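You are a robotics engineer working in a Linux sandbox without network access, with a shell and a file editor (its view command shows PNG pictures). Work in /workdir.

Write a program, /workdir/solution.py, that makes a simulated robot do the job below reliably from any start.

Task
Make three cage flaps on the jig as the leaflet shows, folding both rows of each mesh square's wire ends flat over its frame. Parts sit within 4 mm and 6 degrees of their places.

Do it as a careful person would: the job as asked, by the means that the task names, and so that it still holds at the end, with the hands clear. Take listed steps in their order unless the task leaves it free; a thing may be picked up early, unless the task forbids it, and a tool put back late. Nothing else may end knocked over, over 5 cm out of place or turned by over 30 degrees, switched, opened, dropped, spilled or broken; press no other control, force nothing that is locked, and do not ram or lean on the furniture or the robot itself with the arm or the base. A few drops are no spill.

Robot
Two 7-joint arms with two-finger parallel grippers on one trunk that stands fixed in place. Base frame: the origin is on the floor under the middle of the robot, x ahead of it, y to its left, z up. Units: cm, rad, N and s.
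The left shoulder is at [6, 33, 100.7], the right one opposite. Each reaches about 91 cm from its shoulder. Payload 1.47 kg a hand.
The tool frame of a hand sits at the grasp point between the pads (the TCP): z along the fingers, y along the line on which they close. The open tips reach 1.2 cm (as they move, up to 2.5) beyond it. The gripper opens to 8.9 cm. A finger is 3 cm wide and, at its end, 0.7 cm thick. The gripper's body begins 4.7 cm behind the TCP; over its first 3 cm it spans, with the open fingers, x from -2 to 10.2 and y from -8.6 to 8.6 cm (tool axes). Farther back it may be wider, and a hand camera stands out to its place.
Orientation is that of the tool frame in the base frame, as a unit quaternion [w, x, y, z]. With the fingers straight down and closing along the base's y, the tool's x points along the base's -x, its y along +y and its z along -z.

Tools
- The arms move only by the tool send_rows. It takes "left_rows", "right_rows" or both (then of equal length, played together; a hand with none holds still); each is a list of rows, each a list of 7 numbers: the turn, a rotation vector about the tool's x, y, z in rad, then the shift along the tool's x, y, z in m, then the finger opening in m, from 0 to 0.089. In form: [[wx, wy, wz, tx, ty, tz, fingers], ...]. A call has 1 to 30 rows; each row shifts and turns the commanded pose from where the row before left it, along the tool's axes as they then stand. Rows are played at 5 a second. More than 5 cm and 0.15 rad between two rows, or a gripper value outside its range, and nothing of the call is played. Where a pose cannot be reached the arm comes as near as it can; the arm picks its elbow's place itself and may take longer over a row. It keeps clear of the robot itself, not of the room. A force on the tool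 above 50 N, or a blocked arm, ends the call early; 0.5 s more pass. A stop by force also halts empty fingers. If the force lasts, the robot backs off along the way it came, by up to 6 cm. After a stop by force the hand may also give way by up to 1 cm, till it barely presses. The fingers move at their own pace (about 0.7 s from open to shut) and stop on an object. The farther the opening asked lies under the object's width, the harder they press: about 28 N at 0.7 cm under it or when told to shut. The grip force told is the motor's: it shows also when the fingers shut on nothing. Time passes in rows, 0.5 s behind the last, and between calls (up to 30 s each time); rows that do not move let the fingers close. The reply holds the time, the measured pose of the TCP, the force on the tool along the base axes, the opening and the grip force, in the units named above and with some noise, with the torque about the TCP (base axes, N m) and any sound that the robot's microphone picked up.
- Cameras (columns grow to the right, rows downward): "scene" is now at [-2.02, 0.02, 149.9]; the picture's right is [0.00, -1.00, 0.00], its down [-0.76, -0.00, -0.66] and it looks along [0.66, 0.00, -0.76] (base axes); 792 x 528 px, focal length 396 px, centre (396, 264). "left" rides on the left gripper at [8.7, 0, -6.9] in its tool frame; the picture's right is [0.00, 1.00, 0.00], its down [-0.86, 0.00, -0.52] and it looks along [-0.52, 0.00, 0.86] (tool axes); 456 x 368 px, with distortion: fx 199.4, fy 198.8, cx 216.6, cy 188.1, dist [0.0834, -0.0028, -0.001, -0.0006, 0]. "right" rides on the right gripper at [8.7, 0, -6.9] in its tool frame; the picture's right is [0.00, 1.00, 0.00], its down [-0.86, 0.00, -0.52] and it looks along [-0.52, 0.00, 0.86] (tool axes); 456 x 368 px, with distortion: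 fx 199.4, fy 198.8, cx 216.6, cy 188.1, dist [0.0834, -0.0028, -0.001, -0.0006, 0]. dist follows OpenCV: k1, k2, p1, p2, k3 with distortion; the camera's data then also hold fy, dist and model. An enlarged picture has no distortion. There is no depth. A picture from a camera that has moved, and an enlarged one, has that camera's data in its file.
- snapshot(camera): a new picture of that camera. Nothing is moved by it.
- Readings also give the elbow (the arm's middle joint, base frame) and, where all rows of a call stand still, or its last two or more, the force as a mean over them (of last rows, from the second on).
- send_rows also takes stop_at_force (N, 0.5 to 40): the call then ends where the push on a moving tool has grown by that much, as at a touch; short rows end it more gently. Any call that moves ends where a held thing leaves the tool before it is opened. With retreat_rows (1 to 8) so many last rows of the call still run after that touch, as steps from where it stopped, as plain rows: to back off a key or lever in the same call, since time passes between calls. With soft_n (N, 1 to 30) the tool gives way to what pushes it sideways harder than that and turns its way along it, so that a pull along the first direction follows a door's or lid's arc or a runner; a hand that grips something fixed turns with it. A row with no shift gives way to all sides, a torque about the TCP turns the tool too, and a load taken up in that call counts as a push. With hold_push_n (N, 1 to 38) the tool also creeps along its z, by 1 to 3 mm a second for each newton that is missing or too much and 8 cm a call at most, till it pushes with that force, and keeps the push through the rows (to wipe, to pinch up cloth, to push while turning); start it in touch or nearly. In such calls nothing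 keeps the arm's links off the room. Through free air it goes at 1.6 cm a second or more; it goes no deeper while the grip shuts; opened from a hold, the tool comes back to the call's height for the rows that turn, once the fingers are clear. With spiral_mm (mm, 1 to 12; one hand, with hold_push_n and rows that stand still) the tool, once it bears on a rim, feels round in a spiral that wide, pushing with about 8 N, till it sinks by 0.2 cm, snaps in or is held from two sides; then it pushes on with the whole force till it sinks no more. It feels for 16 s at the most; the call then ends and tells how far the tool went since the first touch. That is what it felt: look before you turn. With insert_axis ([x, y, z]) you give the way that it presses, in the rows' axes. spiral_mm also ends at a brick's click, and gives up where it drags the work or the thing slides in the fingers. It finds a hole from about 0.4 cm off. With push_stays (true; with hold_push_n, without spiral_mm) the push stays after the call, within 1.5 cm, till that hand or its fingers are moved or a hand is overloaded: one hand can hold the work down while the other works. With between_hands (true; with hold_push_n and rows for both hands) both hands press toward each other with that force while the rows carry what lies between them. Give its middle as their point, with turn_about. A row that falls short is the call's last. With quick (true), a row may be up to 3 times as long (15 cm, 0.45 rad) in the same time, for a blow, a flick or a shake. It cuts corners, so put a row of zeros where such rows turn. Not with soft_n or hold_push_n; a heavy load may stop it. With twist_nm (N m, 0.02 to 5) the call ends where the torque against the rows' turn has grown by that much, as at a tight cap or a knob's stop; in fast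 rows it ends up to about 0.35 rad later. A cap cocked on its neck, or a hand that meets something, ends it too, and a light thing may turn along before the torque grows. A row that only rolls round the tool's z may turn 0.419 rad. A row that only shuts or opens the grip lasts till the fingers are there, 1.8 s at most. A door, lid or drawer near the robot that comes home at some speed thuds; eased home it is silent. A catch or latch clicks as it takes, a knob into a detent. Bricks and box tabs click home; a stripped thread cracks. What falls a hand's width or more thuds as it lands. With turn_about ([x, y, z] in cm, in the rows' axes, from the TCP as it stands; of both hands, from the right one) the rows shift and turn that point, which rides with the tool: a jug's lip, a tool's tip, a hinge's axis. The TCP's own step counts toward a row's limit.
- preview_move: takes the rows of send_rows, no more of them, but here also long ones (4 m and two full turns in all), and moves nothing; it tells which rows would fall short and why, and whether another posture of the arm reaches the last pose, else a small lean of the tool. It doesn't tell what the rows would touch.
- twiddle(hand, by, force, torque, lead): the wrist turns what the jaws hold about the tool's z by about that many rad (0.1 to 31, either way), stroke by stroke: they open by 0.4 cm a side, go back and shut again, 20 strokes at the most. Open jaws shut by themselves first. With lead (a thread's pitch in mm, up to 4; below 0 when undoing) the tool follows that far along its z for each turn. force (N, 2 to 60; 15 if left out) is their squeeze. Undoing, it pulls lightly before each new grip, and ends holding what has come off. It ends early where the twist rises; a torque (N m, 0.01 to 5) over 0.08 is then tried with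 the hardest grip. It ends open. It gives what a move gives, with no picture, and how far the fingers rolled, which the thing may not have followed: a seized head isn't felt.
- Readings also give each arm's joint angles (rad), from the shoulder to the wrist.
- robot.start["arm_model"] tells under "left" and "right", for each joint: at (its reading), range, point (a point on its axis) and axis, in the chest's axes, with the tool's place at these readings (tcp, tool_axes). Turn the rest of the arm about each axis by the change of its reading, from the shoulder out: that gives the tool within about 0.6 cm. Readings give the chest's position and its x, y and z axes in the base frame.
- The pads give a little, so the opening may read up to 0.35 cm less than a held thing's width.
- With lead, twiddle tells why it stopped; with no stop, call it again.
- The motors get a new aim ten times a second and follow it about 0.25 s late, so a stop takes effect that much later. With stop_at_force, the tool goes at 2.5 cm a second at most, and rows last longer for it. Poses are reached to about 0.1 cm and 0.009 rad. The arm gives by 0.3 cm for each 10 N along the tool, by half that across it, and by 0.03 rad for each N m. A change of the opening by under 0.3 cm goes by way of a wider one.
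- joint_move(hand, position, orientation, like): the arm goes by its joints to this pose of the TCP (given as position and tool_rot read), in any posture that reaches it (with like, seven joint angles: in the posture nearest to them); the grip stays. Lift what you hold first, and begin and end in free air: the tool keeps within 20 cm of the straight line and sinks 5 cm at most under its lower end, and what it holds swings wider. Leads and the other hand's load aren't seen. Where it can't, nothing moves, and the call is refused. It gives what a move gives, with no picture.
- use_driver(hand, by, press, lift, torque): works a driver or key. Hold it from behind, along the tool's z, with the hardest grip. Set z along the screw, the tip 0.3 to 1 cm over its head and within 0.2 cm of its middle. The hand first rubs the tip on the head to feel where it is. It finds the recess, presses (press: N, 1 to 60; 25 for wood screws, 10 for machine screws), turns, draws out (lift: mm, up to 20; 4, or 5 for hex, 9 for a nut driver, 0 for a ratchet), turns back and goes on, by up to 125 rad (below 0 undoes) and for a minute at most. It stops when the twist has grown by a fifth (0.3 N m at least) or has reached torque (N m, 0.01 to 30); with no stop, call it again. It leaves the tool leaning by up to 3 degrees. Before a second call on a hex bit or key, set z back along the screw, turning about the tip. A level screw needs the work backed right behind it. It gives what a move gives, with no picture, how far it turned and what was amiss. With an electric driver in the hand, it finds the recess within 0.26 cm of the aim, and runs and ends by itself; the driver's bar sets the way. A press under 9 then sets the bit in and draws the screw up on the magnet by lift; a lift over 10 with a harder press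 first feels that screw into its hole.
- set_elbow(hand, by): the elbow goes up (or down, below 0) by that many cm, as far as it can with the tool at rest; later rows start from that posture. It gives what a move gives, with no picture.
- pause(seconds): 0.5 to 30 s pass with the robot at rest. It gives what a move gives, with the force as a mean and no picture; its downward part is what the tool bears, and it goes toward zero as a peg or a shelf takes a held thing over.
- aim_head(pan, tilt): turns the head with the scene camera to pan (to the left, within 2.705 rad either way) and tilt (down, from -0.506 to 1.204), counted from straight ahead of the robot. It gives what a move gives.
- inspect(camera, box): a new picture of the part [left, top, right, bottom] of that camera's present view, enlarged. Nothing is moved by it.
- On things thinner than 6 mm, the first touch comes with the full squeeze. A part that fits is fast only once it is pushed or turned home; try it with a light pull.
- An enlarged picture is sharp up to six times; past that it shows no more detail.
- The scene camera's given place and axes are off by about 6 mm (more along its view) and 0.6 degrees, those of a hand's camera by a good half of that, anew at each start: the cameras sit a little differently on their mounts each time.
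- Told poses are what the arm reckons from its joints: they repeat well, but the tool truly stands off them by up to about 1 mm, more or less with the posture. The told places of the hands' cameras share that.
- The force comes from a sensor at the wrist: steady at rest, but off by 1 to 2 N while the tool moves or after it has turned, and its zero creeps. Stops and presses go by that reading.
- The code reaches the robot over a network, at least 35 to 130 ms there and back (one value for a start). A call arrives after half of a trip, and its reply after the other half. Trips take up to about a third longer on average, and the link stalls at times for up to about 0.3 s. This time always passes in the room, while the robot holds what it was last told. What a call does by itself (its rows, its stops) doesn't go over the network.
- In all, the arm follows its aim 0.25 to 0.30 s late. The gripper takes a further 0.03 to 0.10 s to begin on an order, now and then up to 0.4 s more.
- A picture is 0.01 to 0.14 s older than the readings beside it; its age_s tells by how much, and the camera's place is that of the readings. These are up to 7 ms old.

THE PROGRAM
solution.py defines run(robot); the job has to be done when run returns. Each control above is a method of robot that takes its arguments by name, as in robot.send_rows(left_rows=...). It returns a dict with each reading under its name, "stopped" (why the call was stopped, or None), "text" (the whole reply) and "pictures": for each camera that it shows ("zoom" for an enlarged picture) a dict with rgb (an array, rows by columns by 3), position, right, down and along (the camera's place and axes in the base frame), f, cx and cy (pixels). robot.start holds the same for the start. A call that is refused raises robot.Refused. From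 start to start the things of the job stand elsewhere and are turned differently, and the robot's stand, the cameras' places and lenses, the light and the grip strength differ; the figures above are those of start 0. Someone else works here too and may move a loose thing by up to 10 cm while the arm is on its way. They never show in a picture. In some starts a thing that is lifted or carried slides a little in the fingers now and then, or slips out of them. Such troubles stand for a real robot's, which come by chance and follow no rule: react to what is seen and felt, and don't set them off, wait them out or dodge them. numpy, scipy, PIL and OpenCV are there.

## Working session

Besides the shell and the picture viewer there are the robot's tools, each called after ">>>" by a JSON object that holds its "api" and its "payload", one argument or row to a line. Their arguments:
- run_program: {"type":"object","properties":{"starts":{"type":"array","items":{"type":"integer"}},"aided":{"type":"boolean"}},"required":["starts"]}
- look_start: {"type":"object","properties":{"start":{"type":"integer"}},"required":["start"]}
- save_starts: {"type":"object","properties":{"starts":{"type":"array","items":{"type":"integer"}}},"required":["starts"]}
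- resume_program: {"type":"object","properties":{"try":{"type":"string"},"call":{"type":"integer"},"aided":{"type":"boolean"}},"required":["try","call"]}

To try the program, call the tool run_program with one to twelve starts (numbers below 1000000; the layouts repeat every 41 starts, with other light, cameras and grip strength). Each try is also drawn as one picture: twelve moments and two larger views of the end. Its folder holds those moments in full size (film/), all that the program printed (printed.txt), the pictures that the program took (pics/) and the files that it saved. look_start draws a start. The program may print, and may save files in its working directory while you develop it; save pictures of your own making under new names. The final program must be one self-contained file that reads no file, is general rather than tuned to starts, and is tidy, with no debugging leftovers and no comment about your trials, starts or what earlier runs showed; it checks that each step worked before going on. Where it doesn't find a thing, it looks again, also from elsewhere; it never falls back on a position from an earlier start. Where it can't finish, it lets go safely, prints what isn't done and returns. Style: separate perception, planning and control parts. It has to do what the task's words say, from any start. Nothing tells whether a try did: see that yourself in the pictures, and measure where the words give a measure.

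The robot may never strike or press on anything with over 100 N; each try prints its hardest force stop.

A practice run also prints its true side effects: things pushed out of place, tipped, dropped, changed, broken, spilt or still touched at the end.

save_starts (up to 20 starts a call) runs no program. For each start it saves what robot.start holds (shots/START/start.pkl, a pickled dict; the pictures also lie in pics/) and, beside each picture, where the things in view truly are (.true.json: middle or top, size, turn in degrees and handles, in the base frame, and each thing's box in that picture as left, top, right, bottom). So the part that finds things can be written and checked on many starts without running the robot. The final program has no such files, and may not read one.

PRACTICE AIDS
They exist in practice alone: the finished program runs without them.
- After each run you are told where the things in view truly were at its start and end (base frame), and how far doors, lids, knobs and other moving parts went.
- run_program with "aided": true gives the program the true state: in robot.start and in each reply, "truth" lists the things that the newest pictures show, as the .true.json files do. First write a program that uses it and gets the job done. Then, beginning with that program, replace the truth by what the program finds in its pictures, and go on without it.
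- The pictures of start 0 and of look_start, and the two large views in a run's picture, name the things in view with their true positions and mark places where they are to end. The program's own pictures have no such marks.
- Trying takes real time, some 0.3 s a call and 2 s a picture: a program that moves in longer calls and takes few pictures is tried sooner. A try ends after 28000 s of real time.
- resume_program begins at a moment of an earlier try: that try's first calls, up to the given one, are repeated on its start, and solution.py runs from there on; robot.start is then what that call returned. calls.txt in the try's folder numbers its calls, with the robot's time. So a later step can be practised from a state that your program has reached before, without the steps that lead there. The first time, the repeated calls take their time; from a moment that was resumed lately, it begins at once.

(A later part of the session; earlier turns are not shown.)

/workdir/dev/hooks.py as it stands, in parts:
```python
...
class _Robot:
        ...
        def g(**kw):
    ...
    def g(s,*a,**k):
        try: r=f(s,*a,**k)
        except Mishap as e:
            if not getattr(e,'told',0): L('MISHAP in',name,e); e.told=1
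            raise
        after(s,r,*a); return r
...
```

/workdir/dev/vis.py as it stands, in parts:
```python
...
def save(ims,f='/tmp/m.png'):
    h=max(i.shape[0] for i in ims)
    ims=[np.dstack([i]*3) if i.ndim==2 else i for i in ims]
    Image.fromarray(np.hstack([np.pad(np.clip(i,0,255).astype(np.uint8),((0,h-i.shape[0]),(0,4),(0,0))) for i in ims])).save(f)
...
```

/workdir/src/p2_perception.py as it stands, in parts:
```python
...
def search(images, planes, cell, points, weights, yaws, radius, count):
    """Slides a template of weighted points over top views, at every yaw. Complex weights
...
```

```bash
cd /workdir && cat src/p2_perception.py src/p4_control.py
```

```text
# ======================================================================================
# Perception: drawings are matched against colour cues in calibrated pictures
# ======================================================================================

# Each cue is high on one material; beside it stands the least contrast that counts.
CUES = {
    "mesh": (lambda r, g, b: np.log(g) - 2 * np.log(r), 0.22),
    "steel": (lambda r, g, b: (b - np.median(b / g) * g)
              / cv2.GaussianBlur(np.maximum(r, g), (0, 0), 6), 0.05),
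    "plate": (lambda r, g, b: np.log(r / g), 0.12),
    "block": (lambda r, g, b: np.log(g / r), 0.12),
    "top": (lambda r, g, b: 2 * np.log(g) - np.log(r), 0.2),
    "brass": (lambda r, g, b: np.log(g / b), 0.2),
    "finger": (lambda r, g, b: -(r + g) / np.percentile(r + g, 80), 0.1),
}


class View:
    """One picture without distortion, with its camera and the parts that fingers hide."""

    def __init__(self, picture, mount_error=(0, 0, 0), screens=()):
        self.rgb = np.asarray(picture["rgb"], np.float32) + 8
        self.axes = np.array([picture["right"], picture["down"], picture["along"]], float)
        self.origin = np.asarray(picture["position"], float) + np.dot(mount_error, self.axes)
        self.focal = picture["f"]
        self.centre = np.array([picture["cx"], picture["cy"]]) - 0.5
        self.cues = {}
        self.clear = np.pad(np.ones(np.subtract(self.rgb.shape[:2], 8), np.uint8), 4)
        for solid in screens:
            cv2.fillConvexPoly(self.clear, cv2.convexHull(self.pixels(solid).astype(np.int32)), 0)

    def depth(self, points):
        return (points - self.origin) @ self.axes[2]

    def pixels(self, points):
        seen = (points - self.origin) @ self.axes.T
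        return seen[..., :2] / np.maximum(seen[..., 2:], 0.5) * self.focal + self.centre

    def rays(self, pixels):
        return np.c_[(pixels - self.centre) / self.focal, np.ones(len(pixels))] @ self.axes

    def cue(self, name):
        if name not in self.cues:
            image = CUES[name][0](*np.moveaxis(self.rgb, 2, 0)).astype(np.float32)
            self.cues[name] = cv2.GaussianBlur(image, (0, 0), 0.8)
        return self.cues[name]

    def shows(self, points):
        return sample(self.clear, self.pixels(points), cv2.BORDER_CONSTANT) > 0


def sample(image, pixels, border=cv2.BORDER_REPLICATE):
    grid = np.clip(pixels, -9, 9999).astype(np.float32).reshape(len(pixels), -1, 2)
    return cv2.remap(image, grid, None, cv2.INTER_LINEAR, borderMode=border).reshape(pixels.shape[:-1])


@dataclass
class Marks:
    """Points on the wires (radius above 0) or on the outline of a thing."""
    cue: str
    points: np.ndarray
    directions: np.ndarray
    radius: float = 0.0


@dataclass
class Match:
    """A fitted pose, with how many of the marks were in view and how many were found."""
    place: np.ndarray
    seen: int
    found: int

    @property
    def share(self):
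        return self.found / max(self.seen, 1)

    @property
    def merit(self):
        return 2 * self.found - self.seen


def outlines(view, place, solids, cue, step):
    """Marks on the outlines that convex solids have in this view."""
    rings = []
    for solid in solids:
        points = apply(place, solid)
        if view.depth(points).min() > 2:
            order = cv2.convexHull(view.pixels(points).astype(np.float32), returnPoints=False)[:, 0]
            rings.append(solid[[*order, order[0]]])
    return [Marks(cue, *spread(rings, step))] if rings else []


def contrast(view, marks, place, reach):
    """Scans across every mark. Gives the scanned pixels, their offsets in cm, the lines'
    directions in the picture, and at each pixel a smooth and a strict measure of contrast."""
    points = apply(place, marks.points)
    pixels = view.pixels(points)
    along = unit(view.pixels(points + 0.01 * marks.directions @ place[:3, :3].T) - pixels)
    shown = view.shows(points)
    scale = view.focal / max(np.median(view.depth(points[shown] if shown.any() else points)), 5)
    flank = round(2 * (marks.radius * scale + (2.5 if marks.radius else 1.5)))
    count = int(2 * reach * scale) + 2 + flank
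    steps = np.arange(-count, count + 1) / 2
    scan = pixels[:, None] + steps[:, None] * (along[:, ::-1] * [1, -1])[:, None]
    levels = ndimage.gaussian_filter1d(sample(view.cue(marks.cue), scan), 0.1 + marks.radius * scale)
    before, middle, after = levels[:, :-2 * flank], levels[:, flank:-flank], levels[:, 2 * flank:]
    smooth = middle - (before + after) / 2 if marks.radius else before - after
    strict = middle - np.maximum(before, after) if marks.radius else smooth
    least = CUES[marks.cue][1] * min(1, marks.radius * scale / 2 or 1)      # a far wire shows faintly
    return scan[:, flank:-flank], steps[flank:-flank] / scale, along, smooth / least, strict / least


def trace(view, marks, place, reach):
    """Looks for each mark within `reach`. Gives the marks found, the normal of the plane
    through the camera on which each must lie, and the number of marks in view."""
    scan, offsets, along, smooth, strict = contrast(view, marks, place, reach)
    peaks = (smooth[:, 1:-1] >= smooth[:, :-2]) & (smooth[:, 1:-1] > smooth[:, 2:]) & (strict[:, 1:-1] > 1)
    worth = peaks * np.minimum(strict[:, 1:-1], 3) * np.exp(-(offsets[1:-1] / offsets[-1]) ** 2)
    shown = view.shows(apply(place, marks.points))
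    hits = np.flatnonzero(shown & peaks.any(1))
    best = worth[hits].argmax(1) + 1
    low, top, high = (smooth[hits, best + k] for k in (-1, 0, 1))
    fraction = 0.5 * (high - low) / (2 * top - low - high)
    pixels = scan[hits, best] + fraction[:, None] * (scan[hits, best + 1] - scan[hits, best])
    normals = unit(np.cross(view.rays(pixels), view.rays(pixels + along[hits])))
    return marks.points[hits], normals, int(shown.sum())


FREE, NEAR = (3, 3, 3, 20, 20, 20), (0.15, 0.15, 0.15, 1.5, 1.5, 1.5)


def fit(view, drawing, guess, reach, slack=FREE, finest=0.08):
    """Pulls a drawing from a guessed pose onto the picture. `slack` tells how far the guess
    may be off, along and about the base axes; `drawing(view, pose)` gives lists of marks."""
    place = guess
    trust = 1 / np.maximum(np.r_[slack[:3], np.radians(slack[3:])], 1e-5) ** 2
    for span in (reach, *np.geomspace(reach, finest, 4), finest):
        traces = [trace(view, marks, place, span) for marks in drawing(view, place)]
        seen = sum(t[2] for t in traces)
        if sum(len(t[0]) for t in traces) < 6:
            return Match(guess, seen, 0)
        points, normals = (np.concatenate([t[k] for t in traces]) for k in (0, 1))
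        for _ in range(3):
            moved = apply(place, points)
            misses = (normals * (moved - view.origin)).sum(1)
            weights = 1 / (0.04 + span / 4) ** 2 / (1 + (misses / (0.6 * span)) ** 2) ** 2
            slopes = np.c_[normals, np.cross(moved - place[:3, 3], normals)]
            drift = np.r_[place[:3, 3] - guess[:3, 3], turn_between(guess, place)]
            step = -np.linalg.solve(slopes.T * weights @ slopes + np.diag(trust),
                                    slopes.T @ (weights * misses) + trust * drift)
            place = join(place[:3, 3] + step[:3], Rotation.from_rotvec(step[3:]).as_matrix() @ place[:3, :3])
    return Match(place, seen, len(points))


def top_view(view, cue, plane, size, cell):
    """The cue as seen square on to a plane, and which cells of it the picture shows."""
    x, y = (np.mgrid[:size, :size] - size // 2) * cell
    points = apply(plane, np.dstack([x, y, 0 * x]))
    blur = 0.4 * cell * view.focal / norm(plane[:3, 3] - view.origin)
    return sample(cv2.GaussianBlur(view.cue(cue), (0, 0), blur), view.pixels(points)), view.shows(points)


def ridges(image, level):
    """Thin bright lines as complex numbers: the strength, at twice the line's direction."""
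    image = cv2.GaussianBlur(image, (0, 0), 1.0)
    xx, yy, xy = (cv2.Sobel(image, -1, *order) / 4 for order in ((0, 2), (2, 0), (1, 1)))
    line = (xx - yy) + 2j * xy
    strength = np.clip(np.minimum(abs(line), -(xx + yy)), 0, None)
    return line / (abs(line) + 1e-9) * np.tanh(strength / (0.5 * level))


def search(images, planes, cell, points, weights, yaws, radius, count):
    """Slides a template of weighted points over top views, at every yaw. Complex weights
    stand for lines and turn with it. Gives the poses of the `count` best separate peaks."""
    size = images[0].shape[0]
    spectra = fft.fft2(np.array(images, np.complex64))
    inside = norm(np.mgrid[:size, :size] - size // 2, axis=0) * cell <= radius
    best, which = np.full((size, size), -np.inf), np.zeros((2, size, size))
    for yaw in yaws:
        template = np.zeros((size, size), np.complex64)
        cells = np.rint(apply(pose(yaw=yaw), points)[:, :2] / cell).astype(int)
        spin = np.exp(2j * np.radians(yaw)) if np.iscomplexobj(weights) else 1
        np.add.at(template, tuple(cells.T), weights * spin)
        scores = fft.ifft2(spectra * fft.fft2(template).conj()).real
        better = inside & (scores.max(0) > best)
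        best[better] = scores[:, better].max(0)
        which[0, better], which[1, better] = scores[:, better].argmax(0), yaw
    peaks = np.argwhere(inside & (best == ndimage.maximum_filter(best, 25)))
    peaks = peaks[np.argsort(-best[tuple(peaks.T)])[:count]]
    return [planes[int(which[0, i, j])] @ pose((i - size // 2) * cell, (j - size // 2) * cell, 0, which[1, i, j])
            for i, j in peaks]


def search_wires(view, marks, planes, yaws, radius, count):
    cell = 0.125
    near = norm(marks.points, axis=1) < 8
    points, directions = marks.points[near], marks.directions[near]
    size = fft.next_fast_len(int(2 * (radius + norm(points, axis=1).max()) / cell))
    tops = [top_view(view, marks.cue, plane @ pose(z=points[:, 2].mean()), size, cell) for plane in planes]
    images = [ridges(image, CUES[marks.cue][1]) * shown for image, shown in tops]
    return search(images, planes, cell, points, (directions[:, 0] + 1j * directions[:, 1]) ** 2,
                  yaws, radius, count)


GRID_MARKS = Marks("mesh", *spread(MESH_GRID, 0.55), MESH_WIRE)
FRAME_MARKS = Marks("steel", *spread([FRAME_LINE], 0.3), FRAME_WIRE)


def row_marks(side, angle):
    return Marks("mesh", *spread(row_lines(side, angle, 0.2), 0.2), MESH_WIRE)


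def row_angles(view, place):
    """How far the left and the right row of a mesh are folded (None where a row does not show)."""
    usual = np.median(contrast(view, GRID_MARKS, place, 0)[3][:, 2])
    angles, result = np.arange(-30, 108, 3), []
    for side in SIDES:
        scores = []
        for angle in angles:
            marks = Marks("mesh", *spread(row_lines(side, angle, 0.45), 0.1), MESH_WIRE)
            *_, smooth, strict = contrast(view, marks, place, 0)
            lenient = (1.4 * smooth - 0.4 * strict)[view.shows(apply(place, marks.points)), 2]
            scores.append(np.tanh(lenient / usual / 1.5).sum() / max(len(lenient), 8))
        scores = ndimage.gaussian_filter1d(scores, 1)
        result.append(int(angles[scores.argmax()]) if scores.max() > 0.13 else None)
    return result


def mesh_drawing(angles=(0, 0)):
    marks = [GRID_MARKS] + [row_marks(side, angle) for side, angle in zip(SIDES, angles)]
    return lambda view, place: marks


def grid_drawing(view, place):
    return [GRID_MARKS]


def frame_drawing(view, place):
    return [FRAME_MARKS]


def station_drawing(view, place):
    return outlines(view, place, [BLOCK_TOP], "top", 0.3) + outlines(view, place, POSTS, "brass", 0.2)


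def jig_drawing(view, place):
    return (outlines(view, place, [apply(station, BLOCK) for station in STATIONS], "block", 0.8)
            + outlines(view, place, [PLATE], "plate", 0.8))


def finger_drawing(opening):
    tip, pad = tip_reach(opening), opening / 2
    edges = np.array([[(-0.9, pad, tip), (0.9, pad, tip)],
                      [(1.4, pad + 0.27, tip), (1.4, pad + 0.57, tip)],
                      [(1.5, pad + 0.7, tip - 0.3), (1.5, pad + 0.7, tip - 1.5)],
                      [(-1.5, pad, tip - 2.2), (-1.5, pad, tip - 0.6)]])
    pieces = [np.linspace(*(edge * [1, side, 1])[::side], 9) for side in SIDES for edge in edges]
    marks = [Marks("finger", *spread(pieces, 1))]
    return lambda view, place: marks


def fit_mesh(view, guess, slack=FREE, least=45):
    """Fits a mesh. Its grid also fits a pitch aside or a quarter turned, so these are tried too."""
    drawing = mesh_drawing()
    best = fit(view, drawing, guess, 0.5, slack)
    moves = [pose(yaw=90)] + [pose(*step) for step in MESH_PITCH * np.r_[np.eye(2), -np.eye(2)]]
    while best.share > 0.35:
        rival = max((fit(view, drawing, best.place @ move, 0.2, slack) for move in moves),
                    key=lambda match: match.merit)
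        if rival.merit <= best.merit + 4:
            break
        best = rival
    return best if best.found >= least and best.share >= 0.6 else None


def fit_frame(view, guess, slack=FREE, least=40):
    match = max((fit(view, frame_drawing, guess, reach, slack) for reach in (0.6, 1.5)),
                key=lambda match: match.merit)
    return match if match.found >= least and match.share >= 0.75 else None


def fit_station(view, guess, doubt):
    """Fits one block of the jig; from places around the guess too, if that may be far off."""
    slack = (doubt, doubt, doubt, 0.3, 0.3, 1.5 * doubt)
    best = fit(view, station_drawing, guess, 0.6, slack)
    if best.share < 0.7 and doubt > 1:
        around = np.linspace(-3, 3, 6)
        best = max([best] + [fit(view, station_drawing, shifted(guess, step), 0.9, slack)
                             for step in corners(around, around, [0])], key=lambda match: match.found)
    return best if best.found >= 50 and best.share >= 0.55 else None


def find_parts(view, kind, planes, radius, count, slack=FREE):
    """All parts of a kind that lie near one of the planes, within `radius` of its origin."""
    marks, turn, fit_part = {"mesh": (GRID_MARKS, 90, fit_mesh), "frame": (FRAME_MARKS, 360, fit_frame)}[kind]
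    guesses = search_wires(view, marks, planes, np.arange(0, turn, 3), radius, count)
    return distinct([fit_part(view, guess, slack) for guess in guesses])


def distinct(matches):
    """The matches, best first, without failures and without second sightings of one thing."""
    kept = []
    for match in sorted(filter(None, matches), key=lambda match: -match.merit):
        if all(apart(match.place, other.place)[0] > 4 for other in kept):
            kept.append(match)
    return kept


def guess_bench(view):
    """The bench's rough pose from a wide picture: a red plate with three pale blocks on it."""
    def within(solid, margin):
        return ((points >= solid.min(0) - margin) & (points <= solid.max(0) + margin))[:, :2].all(1)

    points = corners(np.arange(-11, 19), np.arange(-22, 24), [0])
    blocks = np.any([within(apply(station, BLOCK), 0) for station in STATIONS], axis=0)
    red, rim = within(PLATE, 0) & ~blocks & ~within(BACK_RAIL, 1), ~within(PLATE, 0)
    weights = 2 * red / red.sum() - blocks / blocks.sum() - rim / rim.sum()
    sight = view.axes[2]
    planes = [pose(*(view.origin + sight * (z - view.origin[2]) / sight[2]), np.degrees(np.arctan2(*sight[1::-1])))
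              for z in range(56, 101, 4)]
    images = [top_view(view, "plate", plane, 320, 0.5)[0] for plane in planes]
    images = [np.clip(image - np.median(image), -0.4, 0.4) for image in images]
    guesses = search(images, planes, 0.5, points, weights, np.arange(-75, 76, 5), 55, 3)
    matches = [fit(view, jig_drawing, guess @ pose(z=-2), 3, (6, 6, 6, 0, 0, 8), 0.35) for guess in guesses]
    best = max(matches, key=lambda match: match.found)
    return best.place if best.found > 100 else None


def mount_error(view, tool, opening):
    """By how much a hand camera sits off its told place (its own axes), from its view of the fingers."""
    guesses = [shifted(tool, step @ view.axes) for step in corners((-0.5, 0, 0.5), (-0.5, 0, 0.5), (-1, 0, 1))]
    best = max((fit(view, finger_drawing(opening), guess, 0.7, (2, 2, 2, 0, 0, 0)) for guess in guesses),
               key=lambda match: match.found)
    return view.axes @ (tool - best.place)[:3, 3] if best.found >= 56 else None


# ======================================================================================
# Control: cameras and arms
# ======================================================================================

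WIDE_OPEN = 8.9


class Mishap(Exception):
    """A step went otherwise than planned; the job can go on after a new look."""


class Camera:
    """Takes enlarged pictures around given points."""

    def __init__(self, robot, name):
        self.robot, self.name = robot, name
        self.data = robot.snapshot(camera=name)["pictures"][name]
        self.place = join(self.data["position"], np.transpose([self.data[k] for k in ("right", "down", "along")]))
        self.size = np.array(self.data["rgb"].shape[1::-1])

    def picture(self, points=None, place=None):
        low, high = np.zeros(2), self.size
        if points is not None:
            seen = apply(inv(self.place if place is None else place), points)
            pixels = seen[:, :2] / np.maximum(seen[:, 2:], 1) * self.data["f"] + [self.data["cx"], self.data["cy"]]
            half = self.size * np.clip((np.ptp(pixels, axis=0) / self.size).max(), 1 / 6, 1) / 2
            middle = np.clip((pixels.min(0) + pixels.max(0)) / 2, half, self.size - half)
            low, high = middle - half, middle + half
        return self.robot.inspect(camera=self.name, box=np.r_[low, high].round().tolist())["pictures"]["zoom"]


class Arm:
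    """One arm. `aim` is its commanded pose, `tool` its measured one."""

    def __init__(self, robot, hand):
        self.robot, self.hand = robot, hand
        self.read(robot.pause(seconds=0.5))
        self.aim, self.asked = self.tool, min(self.opening, WIDE_OPEN)
        self.camera = Camera(robot, hand)
        self.mount = inv(self.tool) @ self.camera.place
        self.mount_error = None
        self.trail = []         # the way by which a held part has come

    def read(self, reply):
        w, *xyz = reply[self.hand + "_tool_rot"]
        self.tool = join(reply[self.hand + "_position"], Rotation.from_quat([*xyz, w]).as_matrix())
        self.opening = reply[self.hand + "_opening"]
        self.joints = list(reply[self.hand + "_joint angles"])
        return reply["stopped"]

    def look(self, points):
        self.read(self.robot.pause(seconds=0.5))
        picture = self.camera.picture(points, self.tool @ self.mount)
        return View(picture, self.mount_error, [apply(self.tool, solid) for solid in finger_solids(self.opening)])

    def calibrate(self):
        """Finds how the camera sits on its mount; the fingers must be over something light."""
        self.grip(6.0)
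        self.read(self.robot.pause(seconds=0.5))
        picture = self.camera.picture(corners((-2.5, 3), (-5, 5), (-0.5, 3)), self.mount)
        self.mount_error = mount_error(View(picture), self.tool, self.opening)

    def by_joints(self, goal, joints):
        x, y, z, w = Rotation.from_matrix(goal[:3, :3]).as_quat().tolist()
        stopped = self.read(self.robot.joint_move(hand=self.hand, position=goal[:3, 3].tolist(),
                                                  orientation=[w, x, y, z], like=joints))
        self.aim = self.tool if stopped else goal
        return stopped

    def swing(self, goal):
        """Makes a long move with an empty hand. If something is in the way, it goes back."""
        start = self.tool, self.joints
        try:
            stopped = self.by_joints(goal, upright_joints(self.hand, goal))
        except self.robot.Refused:
            stopped = self.move(goal)
        if stopped:
            self.by_joints(*start)
            raise Mishap(stopped)

    def play(self, steps, **options):
        """Sends (pose, opening) steps as one call. Gives why it was stopped, or None."""
        rows, start = [], self.aim
        for goal, opening in steps:
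            change, start = inv(start) @ goal, goal
            rows.append(np.r_[Rotation.from_matrix(change[:3, :3]).as_rotvec(),
                              change[:3, 3] / 100, min(opening / 100, 0.089)].tolist())
        stopped = self.read(self.robot.send_rows(**{self.hand + "_rows": rows}, **options))
        self.aim, self.asked = self.tool if stopped else goal, opening
        return stopped

    def move(self, goal, pace=3.0, touch=None):
        """Goes straight, `pace` cm a row. With `touch` (N) it ends at a contact and says so."""
        for _ in range(4):
            start, way, turn = self.aim, (goal - self.aim)[:3, 3], turn_between(self.aim, goal)
            count = int(np.clip(np.ceil(max(norm(way) / pace, norm(turn) / 0.12)), 1, 29))
            shares = np.arange(1, count + 1) / count
            if norm(way) / count > 0.5:         # a short last row brings the arm closer to its goal
                shares = np.r_[shares * (1 - 0.25 / norm(way)), 1]
            steps = [(join(start[:3, 3] + k * way, Rotation.from_rotvec(k * turn).as_matrix() @ start[:3, :3]),
                      self.asked) for k in shares]
            stopped = self.play(steps, **({"stop_at_force": touch} if touch else {}))
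            if not stopped and apart(self.tool, goal)[0] > 2.5:
                raise Mishap("the arm falls short of its goal")
            if not stopped:
                return False
            if "held thing" not in stopped and touch:
                return True
            if "held thing" not in stopped or self.trail:
                break
        raise Mishap(stopped)

    def settle(self, goal, pace=2.0):
        """Goes to a pose in free air and makes sure that the tool is there."""
        self.move(goal, pace)
        for _ in range(2):
            distance, angle = apart(self.tool, goal)
            if distance < 0.13 and angle < 0.7:
                return
            self.aim = self.tool
            self.play([(raised(goal, 0.3), self.asked), (goal, self.asked)])
        if apart(self.tool, goal)[0] > 0.35:
            raise Mishap("the arm falls short of its goal")

    def grip(self, opening):
        for _ in range(2):
            if not self.play([(self.aim, opening)] * 2):
                return

    def release(self, width):
        """Opens just enough to let a part go, rises clear of it and opens wide."""
        self.trail = []
        self.grip(width + 0.7)
        self.move(within_reach(self.hand, raised(self.aim, 2.2)), 1.0)
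        self.grip(WIDE_OPEN)

    def is_twisted(self):
        return max(abs(self.joints[2]), abs(self.joints[4])) > 0.8

    def feels_something(self):
        return self.opening > self.asked + 0.05

    def holds(self, width):
        return -min(0.35, 0.6 * width) < self.opening - width < 0.35


def bend_rows(arm, station, angle, bite):
    """Pinches both rows of wire ends, `bite` under the tips of the steeper one. That bends them half way."""
    tool = station @ hand_pose(0, 0, row_lines(1, angle)[0][1][2] - bite + tip_reach(7.35))
    arm.asked = 8.1
    arm.move(raised(tool, 1.0))
    arm.settle(tool, 1.0)
    arm.play([(arm.aim, opening) for opening in (7.0, 6.6, 6.2, 5.85, 5.5)])
    arm.move(raised(tool, 1.3))


def press_row(arm, mesh, side, angle, depth):
    """Presses a half bent row flat with the shut finger tips. The arm is springy: aiming `depth`
    under the block's top gives the push, and aiming inward keeps the tips from sliding off."""
    def tool(y, height):
        return mesh @ hand_pose(0, side * y, height + tip_reach(0))

    _, y, height = row_lines(1, angle)[0][1] + [0, -0.05, MESH_WIRE]
    arm.move(tool(y, 1.9))
    if arm.asked:
        arm.grip(0)
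    arm.settle(tool(y, height + 0.2))
    stroke = [(y, height + 0.2), (y - 0.1, height - 0.3), (2.45, height - 0.75), (2.45, -depth)]
    way = [*spread([stroke], 0.2)[0], *stroke[-1:] * 5, (2.7, 0), (2.85, 0.5), (2.85, 1.1), (2.85, 1.9)]
    stopped = arm.play([(tool(*point), 0) for point in way])
    if stopped:
        raise Mishap(stopped)
```

```bash
cd /workdir && grep -a -E "MISHAP|plan|lined|sweep|survey|CHECK" runs/027_start47/log.txt | cut -c1-200 | tail -50; ls runs/027_start47 | head -20; cat dev/v.py dev/hooks.py dev/few.py dev/build.sh dev/lg.sh
```

```text
[36 37] survey 10 [('mesh', [55.74, 28.09, 75.19, 97.99]), ('mesh', [67.56, 23.32, 75.19, 86.24]), ('frame', [71.92, 31.9, 77.3, -0.03]), ('mesh', [59.57, -42.47, 75.19, 127.79]), ('frame', [72.06, -4
[36 37] plan ('left', 'mesh', [67.56, 23.32, 75.19, 86.24], '->', np.float64(-5.0), 'w', 7.35, [0.3, -0.0, 2.13, 180.0, -10.0, -0.0], 2.32, [0.0, 0.0])
[43 49] lined ('left', 'mesh', [67.59, 23.39, 75.08, 86.12], '->', np.float64(-5.0), 'w', 7.35, [0.3, -0.0, 2.13, 180.0, -10.0, -0.0], 2.32, [0.0, 0.0])
[61 70] plan ('left', 'mesh', [55.74, 28.09, 75.19, 97.99], '->', np.float64(7.5), 'w', 7.35, [-0.0, -0.0, 1.89, 180.0, 0.0, -0.0], 1.69, [0.0, 0.0])
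[69 80] lined ('left', 'mesh', [55.81, 28.17, 75.06, 97.92], '->', np.float64(7.5), 'w', 7.35, [-0.0, -0.0, 1.89, 180.0, 0.0, -0.0], 1.69, [0.0, 0.0])
[87 101] plan ('right', 'mesh', [59.57, -42.47, 75.19, 127.79], '->', np.float64(-17.5), 'w', 7.35, [-0.0, -0.0, 1.89, 180.0, 0.0, -0.0], 1.39, [0.0, 0.0])
[96 112] lined ('right', 'mesh', [59.51, -42.24, 75.18, 128.19], '->', np.float64(-17.5), 'w', 7.35, [-0.0, -0.0, 1.89, 180.0, 0.0, -0.0], 1.39, [0.0, 0.0])
[114 132] plan ('right', 'frame', [71.92, -42.67, 77.3, -0.16], '->', np.float64(-5.0), 'w', 6.88, [-0.25, 0.0, 1.42, 0.0, 0.0, -0.0], 1.36, [0.0, 0.0])
[122 140] lined ('right', 'frame', [71.91, -42.73, 77.34, 0.13], '->', np.float64(-5.0), 'w', 6.88, [-0.25, 0.0, 1.42, 0.0, 0.0, -0.0], 1.37, [0.0, 0.0])
[140 162] plan ('left', 'frame', [71.92, 31.9, 77.3, -0.03], '->', np.float64(7.5), 'w', 6.88, [-0.25, 0.0, 1.42, 0.0, 0.0, -0.0], 1.35, [0.0, 0.0])
[149 172] lined ('left', 'frame', [71.94, 31.97, 77.23, -0.06], '->', np.float64(7.5), 'w', 6.88, [-0.25, 0.0, 1.42, 0.0, 0.0, -0.0], 1.35, [0.0, 0.0])
[171 195] MISHAP in lay the frame did not drop into its place
[176 200] sweep 42 [('frame', [64.69, 7.52, 78.48, -0.82, -0.05, -0.03]), ('frame', [64.9, -5.05, 78.51, -0.25, 0.02, -0.35])] 
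[176 200] plan ('left', 'frame', [64.69, 7.52, 78.48, -0.82], '->', np.float64(7.5), 'w', 0.22, [6.86, 4.91, 2.21, 8.0, -10.0, -0.0], 6.36, [-0.5, -1.4])
[183 209] lined ('left', 'frame', [64.76, 7.62, 78.41, -0.63], '->', np.float64(7.5), 'w', 0.22, [6.86, 4.91, 2.21, 8.0, -10.0, -0.0], 6.29, [0.0, 1.2])
[195 222] sweep 45 [('frame', [64.75, 7.65, 78.5, -0.58, -0.04, 0.07]), ('frame', [64.91, -5.0, 78.53, -0.27, -0.03, -0.32])] 
[195 222] MISHAP in step the frame is caught on something
[201 228] survey 49 [('frame', [64.75, 7.65, 78.5, -0.58]), ('frame', [72.04, -31.21, 77.3, -0.11])]
[201 228] plan ('left', 'frame', [64.75, 7.65, 78.5, -0.58], '->', np.float64(7.5), 'w', 0.22, [6.86, 4.91, 2.21, 8.0, -10.0, -0.0], 6.29, [-0.2, 1.2])
[208 238] lined ('left', 'frame', [64.81, 7.72, 78.44, -0.37], '->', np.float64(7.5), 'w', 0.22, [6.86, 4.91, 2.21, 8.0, -10.0, -0.0], 6.29, [-0.4, 1.2])
[220 252] sweep 52 [('frame', [64.84, 7.67, 78.47, -0.01, -0.11, -0.03]), ('frame', [64.91, -4.99, 78.49, -0.28, 0.09, -0.39])] 
[220 252] MISHAP in step the frame is caught on something
[220 252] plan ('right', 'frame', [72.04, -31.21, 77.3, -0.11], '->', np.float64(-17.5), 'w', 6.88, [-0.25, 0.0, 1.42, 0.0, 0.0, -0.0], 1.33, [0.0, 0.0])
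[228 265] lined ('right', 'frame', [71.9, -31.05, 77.35, 0.11], '->', np.float64(-17.5), 'w', 6.88, [-0.25, 0.0, 1.42, 0.0, 0.0, -0.0], 1.33, [0.0, 0.0])
[246 283] MISHAP in lay the frame did not drop into its place
[251 288] sweep 59 [('frame', [64.74, -17.67, 78.52, -1.16, -0.43, -0.37]), ('frame', [65.03, -5.26, 78.38, 0.01, 0.02, -0.36])] 
[251 288] plan ('right', 'frame', [64.74, -17.67, 78.52, -1.16], '->', np.float64(-17.5), 'w', 0.22, [6.08, 4.8, 2.41, 8.0, -30.0, -0.0], 8.21, [-0.2, -1.2])
[258 297] lined ('right', 'frame', [64.74, -17.5, 78.48, -1.17], '->', np.float64(-17.5), 'w', 0.22, [6.08, 4.8, 2.66, 8.0, -30.0, -0.0], 10.76, [0.3, -1.5])
[270 310] sweep 62 [('frame', [64.67, -17.69, 78.51, -2.15, -0.46, -0.35]), ('frame', [64.99, -5.35, 78.37, -0.03, 0.0, -0.33])] 
[270 310] MISHAP in step the frame is caught on something
[270 310] plan ('right', 'frame', [64.67, -17.69, 78.51, -2.15], '->', np.float64(-17.5), 'w', 0.22, [6.08, 4.8, 2.41, 8.0, -30.0, -0.0], 7.02, [-0.0, -1.2])
[277 320] lined ('right', 'frame', [64.69, -17.5, 78.51, -2.18], '->', np.float64(-17.5), 'w', 0.22, [6.08, 4.8, 2.41, 8.0, -30.0, -0.0], 8.28, [-0.5, -1.4])
[289 332] sweep 65 [('frame', [64.7, -17.76, 78.49, -1.68, -0.57, -0.6]), ('frame', [65.02, -5.34, 78.35, -0.03, 0.06, -0.33])] 
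[289 332] MISHAP in step the frame is caught on something
[289 332] plan ('right', 'frame', [64.7, -17.76, 78.49, -1.68], '->', np.float64(-17.5), 'w', 0.22, [6.08, 4.8, 2.41, 8.0, -30.0, -0.0], 7.02, [-0.4, -1.2])
[296 342] lined ('right', 'frame', [64.71, -17.59, 78.51, -1.7], '->', np.float64(-17.5), 'w', 0.22, [6.08, 4.8, 2.41, 8.0, -30.0, -0.0], 8.27, [-0.8, -1.3])
[308 357] sweep 68 [('frame', [64.72, -17.83, 78.53, -1.64, -0.63, -0.76]), ('frame', [65.01, -5.34, 78.39, -0.06, -0.05, -0.38])] 
[308 357] MISHAP in step the frame is caught on something
[308 357] plan ('right', 'frame', [64.72, -17.83, 78.53, -1.64], '->', np.float64(-17.5), 'w', 0.22, [6.08, 4.8, 2.41, 8.0, -30.0, -0.0], 7.03, [-0.4, -1.2])
[315 368] lined ('right', 'frame', [64.72, -17.67, 78.49, -1.65], '->', np.float64(-17.5), 'w', 0.22, [6.08, 4.8, 2.41, 8.0, -30.0, -0.0], 8.22, [-0.2, -1.2])
[327 381] sweep 71 [('frame', [64.68, -17.83, 78.53, -2.43, -0.59, -0.63]), ('frame', [64.99, -5.35, 78.38, -0.05, -0.03, -0.36])] 
[327 381] MISHAP in step the frame is caught on something
[327 381] plan ('right', 'frame', [64.68, -17.83, 78.53, -2.43], '->', np.float64(-17.5), 'w', 0.22, [6.08, 4.8, 2.41, 8.0, -30.0, -0.0], 7.03, [-0.4, -1.2])
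[334 390] lined ('right', 'frame', [64.71, -17.66, 78.54, -2.35], '->', np.float64(-17.5), 'w', 0.22, [6.46, 4.85, 2.35, 8.0, -20.0, -0.0], 7.82, [-0.0, -1.2])
[346 405] sweep 74 [('frame', [64.7, -17.81, 78.51, -3.11, -0.58, -0.66]), ('frame', [64.99, -5.36, 78.38, -0.06, -0.02, -0.42])] 
[346 405] MISHAP in step the frame is caught on something
[346 405] plan ('right', 'frame', [64.7, -17.81, 78.51, -3.11], '->', np.float64(-17.5), 'w', 0.22, [6.08, 4.8, 2.41, 8.0, -30.0, -0.0], 7.03, [-0.4, -1.2])
[353 415] lined ('right', 'frame', [64.73, -17.63, 78.52, -3.04], '->', np.float64(-17.5), 'w', 0.22, [6.46, 4.85, 2.35, 8.0, -20.0, -0.0], 7.87, [-0.5, -1.4])
[365 429] sweep 77 [('frame', [64.7, -17.76, 78.53, -3.69, -0.65, -0.59]), ('frame', [64.99, -5.33, 78.39, -0.06, -0.05, -0.4])] 
[365 429] MISHAP in step the frame is caught on something
calls.txt
film
film.png
log.txt
pics
printed.txt
solution.py
v001.pkl
v002.pkl
v003.pkl
v004.pkl
v005.pkl
v006.pkl
v007.pkl
v008.pkl
v009.pkl
v010.pkl
v011.pkl
v012.pkl
v013.pkl
exec(open('/workdir/dev/lib.py').read())
# usage: v.py cols width run:n,n,n run:n ...
ims=[]
for a in sys.argv[3:]:
    run,ns=a.split(':')
    for n in ns.split(','):
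        im=overlay(vload(run,int(n)),[]); cv2.putText(im,f'{run}:{n}',(12,36),0,1,(255,255,0),2); ims.append(im)
sheet(ims,int(sys.argv[1]),w=int(sys.argv[2]))


# ---------------- dev hooks (not part of the final file) ----------------
import pickle, time, sys
np.set_printoptions(precision=2, suppress=True, linewidth=200)
_LOG=open('log.txt','w'); _S={'n':0,'truth':None,'clock':0,'call':0}
def L(*a): print(f"[{_S['call']} {_S['clock']:.0f}]",*a,file=_LOG,flush=True)
def six(T): return np.r_[T[:3,3],Rotation.from_matrix(T[:3,:3]).as_euler('ZYX',degrees=True)].round(2).tolist()
def _near(P,rad=9):
    o=[]
    for t in _S['truth'] or []:
        c=np.array(t['centre'])
        if 'frame' in t['name']: c=apply(pose(*c,t['yaw']+90),[-7.16,-.28,0]).round(2)
        if norm(c[:2]-P[:2])<rad and t['name'][-4:] in('uare','rame','ends'):
            o.append(f"row{t['now']}" if 'now' in t else f"{t['name'].split()[-1]}{c.tolist()}{t['yaw']+90},{t['tilt']}")
    return ' '.join(o)
class _Robot:
    def __init__(s,r): s.r=r; s.Refused=r.Refused; s.start=r.start
    def __getattr__(s,k):
        f=getattr(s.r,k)
        def g(**kw):
            _S['call']+=1
            try: r=f(**kw)
            except s.Refused as e: L('REFUSED',k,kw if k!='send_rows' else '',e); raise
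            _S['clock']=r.get('clock',_S['clock'])
            if r.get('truth'): _S['truth']=r['truth']
            if k in('send_rows','joint_move'):
                h=kw.get('hand') or ('left' if 'left_rows' in kw else 'right')
                L('   .',k[:4],h[0],len(kw.get(h+'_rows',[])),{a:b for a,b in kw.items() if a in('stop_at_force','hold_push_n')} or '',r[h+'_position'],'F',r[h+'_ft_force'],'o',r[h+'_opening'],r[h+'_grasp_force'],np.round(r[h+'_joint angles'],3).tolist(),(r['stopped'] or '')[:150]); _S['j3']=max(_S.get('j3',(0,0)),(abs(r[h+'_joint angles'][2]),_S['call']))
                if 'B' in _S: _S['el']=min(_S.get('el',(99,0)),(round(float(apply(inv(_S['B']),r[h+'_elbow'])[1]),1),_S['call']))
            return r
        return g
_vi=View.__init__
def _v(s,picture,mount_error=(0,0,0),screens=()):
    _vi(s,picture,mount_error,screens); _S['n']+=1
    pickle.dump(({k:v for k,v in picture.items() if k!='rgb'},mount_error,screens,_S['truth'],cv2.imencode('.png',picture['rgb'])[1]),open(f"v{_S['n']:03d}.pkl",'wb'))
View.__init__=_v
def _wrap(name,after):
    f=getattr(Job,name)
    def g(s,*a,**k):
        try: r=f(s,*a,**k)
        except Mishap as e:
            if not getattr(e,'told',0): L('MISHAP in',name,e); e.told=1
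            raise
        after(s,r,*a); return r
    setattr(Job,name,g)
_g=lambda p:p and (p.hand,p.part.kind,six(p.part.place)[:4],'->',round(p.station.place[1,3],1),'w',p.grasp.width,six(p.grasp.taken@pose(roll=180)),round(float(p.cost),2),p.way_out[:2].round(1).tolist())
_wrap('set_up',lambda s,r:_S.update(B=s.bench) or L('bench',six(s.bench),[a.mount_error for a in s.arms.values()]))
_wrap('survey',lambda s,r:L('survey',_S['n'],[(p.kind,six(p.place)[:4]) for p in s.loose]))
_wrap('sweep',lambda s,r,*a:L('sweep',_S['n'],[(k,six(p)) for k,p in r],_near(a[1],18)))
_wrap('next_transfer',lambda s,r,*a:L('plan',_g(r)))
_wrap('line_up',lambda s,r,*a:L('lined',_g(r)))
_wrap('watch',lambda s,r,arm,st,*a:L(' watch',_S['n'],six(st.place)))
_wrap('spot',lambda s,r,arm,p,*a:L(' spot',_S['n'],r,six(p.place),'inhand',six(inv(arm.tool@pose(roll=180))@p.place) if arm.trail else '',_near(p.place[:3,3],6)))
_wrap('lay',lambda s,r,arm,p:L('LAID',p.part.kind,six(inv(p.station.place)@p.part.place)))
_wrap('check',lambda s,r,st:L('CHECK',_S['n'],r,[six(inv(st.place)@p.place) for p in st.parts.values()],_near(st.place[:3,3],6)))
_wrap('spot_frames',lambda s,r,v,b:[L('  nb',six(p.place)[:4],m.found,m.seen) for p in s.loose if p.kind=='frame' and p is not b for m in [fit(v,frame_drawing,p.place,.1,(0,)*6)] if m.seen])
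_wrap('fold',lambda s,r,st:L('FOLDED'))
_wrap('step',lambda s,r:None)
_run=run
def run(robot):
    t=time.process_time(); _run(_Robot(robot)); L('cpu',round(time.process_time()-t),'j3',_S['j3'],'elbow',_S.get('el'))
MOST_MISHAPS=10
#!/bin/bash
# build.sh [extra dev files]: solution.py = src + extras
cd /workdir; cat src/p*.py "$@" > solution.py; python3 -m py_compile solution.py
#!/bin/bash
# lg.sh run from to [v]: log lines between two call numbers
awk -v a=$2 -v b=$3 '{n=substr($1,2)+0; if(n>=a&&n<=b)print}' /workdir/runs/$1/log.txt | sed -E "s/ \[(-?[0-9.]+, ){6}-?[0-9.]+\]//; s/np.float64//g; s/, /,/g; s/'stop_at_force'/s/; s/'hold_push_n'/h/; s/ +\. send/ ./" | ( [ -n "$4" ] && cat || sed -E 's/ row-?0\.0//g' ) | cut -c1-${W:-210}
```

```bash
cd /workdir && python3 dev/v.py 2 800 027_start47:40,41,58,77; W=200 bash dev/lg.sh 027_start47 228 247
```

```text
[228 265]  spot 54 True [71.9,-31.05,77.35,0.11,0.26,-0.32] inhand  
[228 265] lined ('right','frame',[71.9,-31.05,77.35,0.11],'->',(-17.5),'w',6.88,[-0.25,0.0,1.42,0.0,0.0,-0.0],1.33,[0.0,0.0])
[229 267] . r 7 {s: 4} [71.63,-31.12,78.72] F [0.1,-0.1,0.0] o 7.96 0.1 
[230 268] . r 2  [71.63,-31.11,78.75] F [-0.1,-0.1,-0.1] o 6.88 13.7 
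[231 269] . r 3 {s: 6} [71.6,-31.1,80.26] F [-0.2,-0.3,-0.3] o 6.88 14.3 
[232 270] . r 3  [71.59,-31.11,82.26] F [-0.3,0.0,0.0] o 6.88 13.6 
[234 271]  spot 55 True [71.91,-31.14,80.87,0.46,0.21,-0.31] inhand [0.3,-0.03,-1.38,0.24,0.1,-0.09] 
[235 273] . r 5  [64.68,-31.18,82.22] F [0.0,-0.1,-0.1] o 6.88 13.3 
[236 275] . r 8  [64.65,-17.49,82.13] F [0.1,-0.3,0.0] o 6.88 13.3 
[238 276]  watch 56 [64.97,-17.5,78.23,0.14,0.18,-0.2]
[238 276]  spot 56 True [64.98,-17.55,80.76,0.07,0.33,-0.2] inhand [0.33,-0.02,-1.39,0.3,0.1,0.03] 
[239 277] . r 1  [64.82,-17.53,81.74] F [0.0,-0.1,-0.1] o 6.88 13.3 
[241 278]  watch 57 [64.97,-17.51,78.21,0.14,0.22,-0.21]
[241 278]  spot 57 True [65.1,-17.57,80.29,0.07,0.35,-0.22] inhand [0.31,-0.03,-1.43,0.3,0.12,0.0] 
[242 280] . r 2  [64.78,-17.52,81.72] F [0.1,-0.2,0.2] o 7.56 0.0 
[243 281] . r 4  [64.74,-17.53,83.91] F [-0.2,-0.3,-0.1] o 7.56 0.1 
[244 282] . r 2  [64.75,-17.53,83.91] F [-0.3,-0.1,-0.1] o 8.88 0.0 
[246 283]  watch 58 [64.96,-17.52,78.25,0.15,0.15,-0.11]
[246 283]  spot 58 True [64.73,-17.5,78.54,-0.96,0.11,-0.42] inhand  
[246 283] MISHAP in lay the frame did not drop into its place
[247 284] . r 2  [64.75,-17.57,86.23] F [0.1,0.0,0.2] o 8.88 0.0 
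```

View /tmp/m.png

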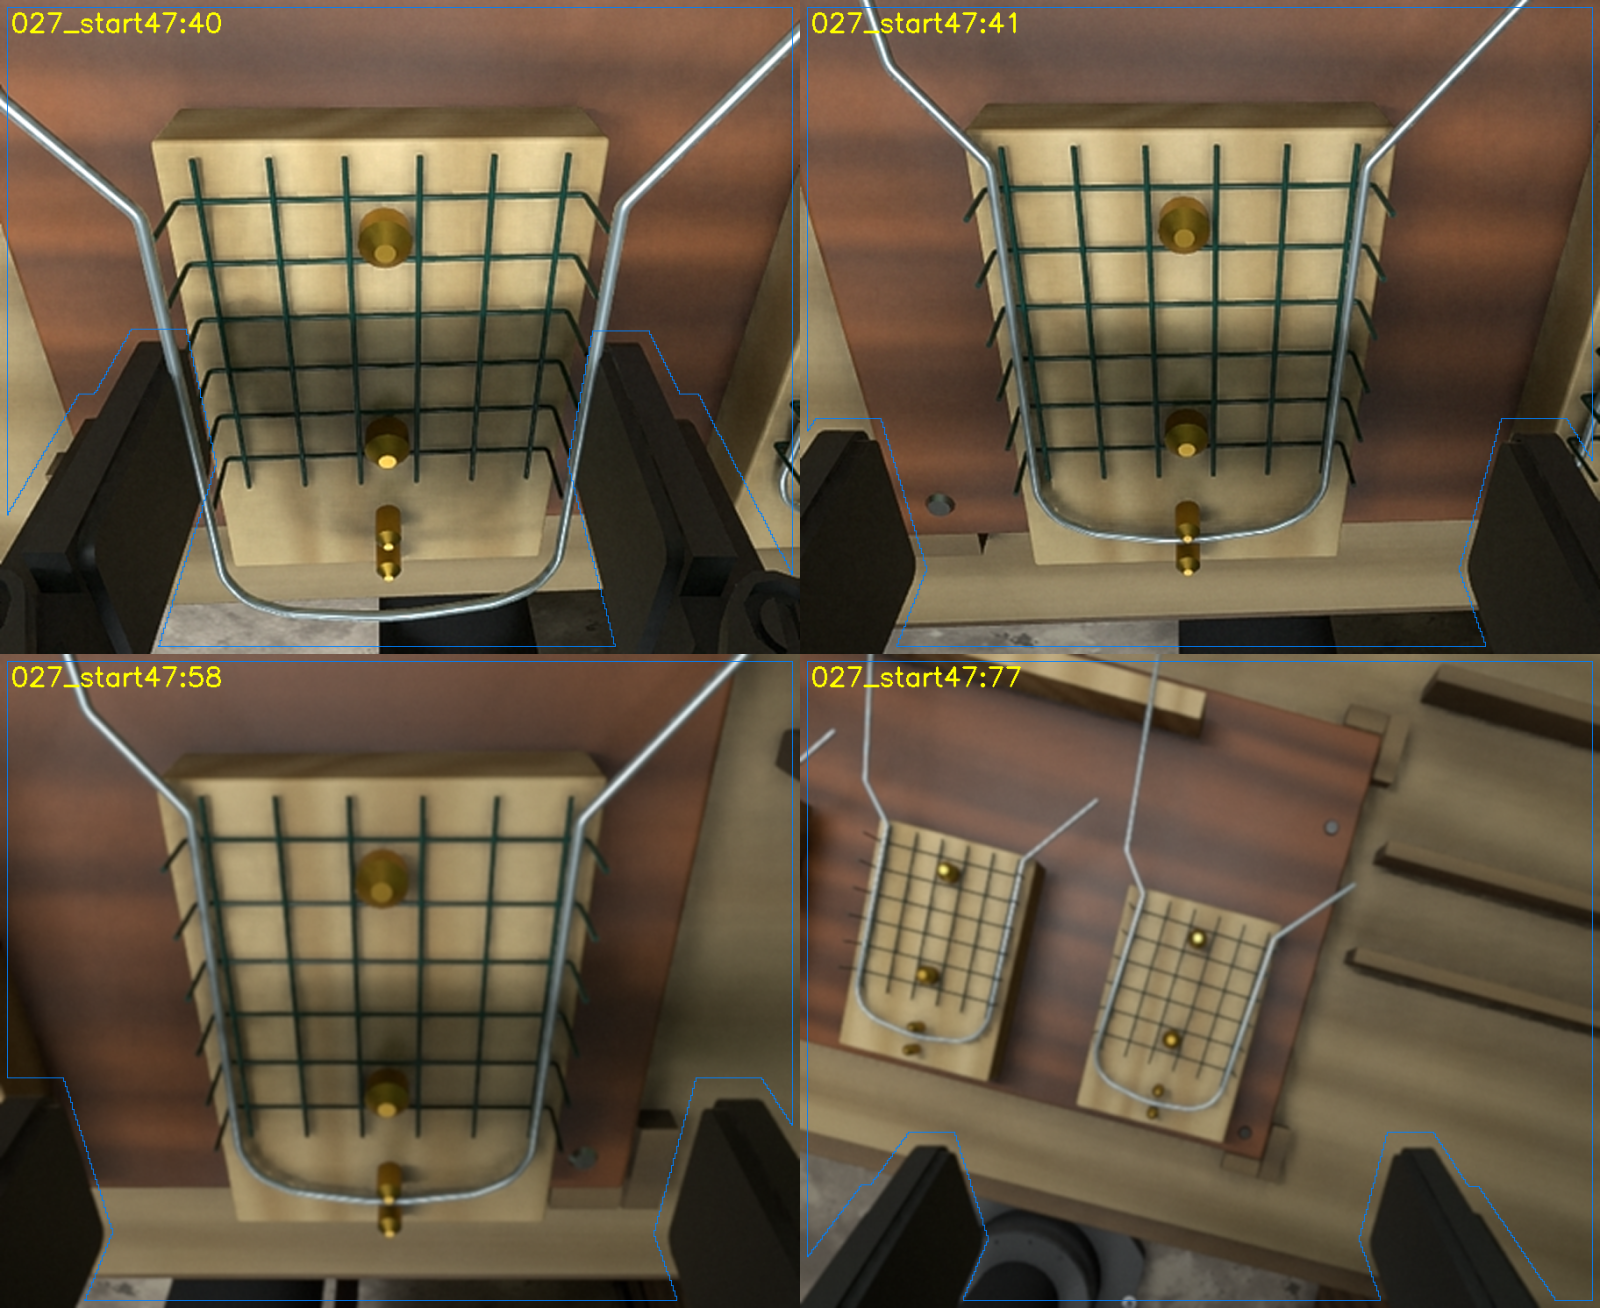

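```bash
cd /workdir && cat dev/x0.py; cat > dev/land.py <<'E'
import re,glob,sys,numpy as np
from scipy.spatial.transform import Rotation as R
def P(v):
    T=np.eye(4);T[:3,3]=v[:3];T[:3,:3]=R.from_euler('ZYX',v[3:],degrees=True).as_matrix();return T
def six(T): return np.r_[T[:3,3],R.from_matrix(T[:3,:3]).as_euler('ZYX',degrees=True)]
rows=[]
for f in sorted(sum([glob.glob(f'/workdir/runs/{a}/log.txt') for a in sys.argv[1:]],[])):
    kind=None;st=None;held=None
    for l in open(f,errors='ignore'):
        if ' lined ' in l:
            kind='frame' if "'frame'" in l else 'mesh'; held=None; w=float(re.search(r"'w', ([\d.]+)",l)[1]); g=eval(re.search(r"'w', [\d.]+, (\[.*?\])",l)[1])
        m=re.search(r' watch \d+ (\[.*?\])',l)
        if m: st=P(eval(m[1]))
        m=re.search(r' spot \d+ True (\[.*?\]) inhand (\[)?',l)
        if m and kind=='frame' and st is not None:
            r=six(np.linalg.inv(st)@P(eval(m[1])))
            if m[2]: held=r
            elif held is not None:
                rows.append((f.split('/')[3],w,g[0],g[4],held,r)); held=None
rows.sort(key=lambda r:r[4][0])
np.set_printoptions(precision=2,suppress=True,linewidth=200)
A=np.array([np.r_[r[1:4],r[4],r[5]] for r in rows]); np.save('/tmp/land.npy',A)
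print(len(A))
for lo in np.arange(-.1,.3,.04):
    k=(A[:,3]>=lo)&(A[:,3]<lo+.04)
    if k.any(): print(round(lo,2),k.sum(),np.sort(A[k,9]))
E
python3 dev/land.py '02[2-7]*'
```

```text
def prep(robot,y0):
    job=Job(_Robot(robot)); job.bench=pose(64.975,y0,75.2)
    job.stations=[Station(job.bench@d) for d in STATIONS]
    for s in job.stations: s.parts={'mesh':Part('mesh',s.place),'frame':Part('frame',raised(s.place,.3))}
    return job
def rel(arm,st,tag=''):
    p=(inv(st.place)@arm.tool)[:3,3]; L('REL',tag,'x %.2f y %.2f h %.2f o %.2f'%(p[0],p[1],p[2]-tip_reach(arm.opening),arm.opening),arm.force)
139
0.02 6 [-0.02 -0.   -0.    0.01  0.01  0.04]
0.06 38 [-0.05 -0.04 -0.02  0.01  0.02  0.02  0.02  0.02  0.02  0.02  0.02  0.03  0.03  0.03  0.03  0.04  0.04  0.04  0.04  0.04  0.05  0.05  0.05  0.05  0.05  0.06  0.06  0.06  0.06  0.06  0.06  0.06  0.06
  0.07  0.07  0.08  0.08  0.09]
0.1 64 [-0.23  0.01  0.01  0.02  0.03  0.03  0.03  0.04  0.04  0.05  0.05  0.05  0.05  0.05  0.06  0.06  0.06  0.06  0.06  0.06  0.06  0.06  0.06  0.06  0.06  0.06  0.06  0.06  0.07  0.07  0.07  0.07  0.07
  0.07  0.07  0.07  0.07  0.07  0.07  0.08  0.08  0.08  0.08  0.08  0.08  0.08  0.08  0.08  0.09  0.09  0.09  0.09  0.09  0.09  0.09  0.1   0.1   0.1   0.1   0.11  0.11  0.11  0.11  0.12]
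0.14 27 [-0.26 -0.23 -0.01  0.    0.01  0.03  0.03  0.04  0.05  0.06  0.07  0.08  0.08  0.08  0.08  0.08  0.09  0.09  0.09  0.09  0.09  0.1   0.1   0.11  0.11  0.11  0.14]
0.18 4 [-0.21 -0.2   0.06  0.07]
```

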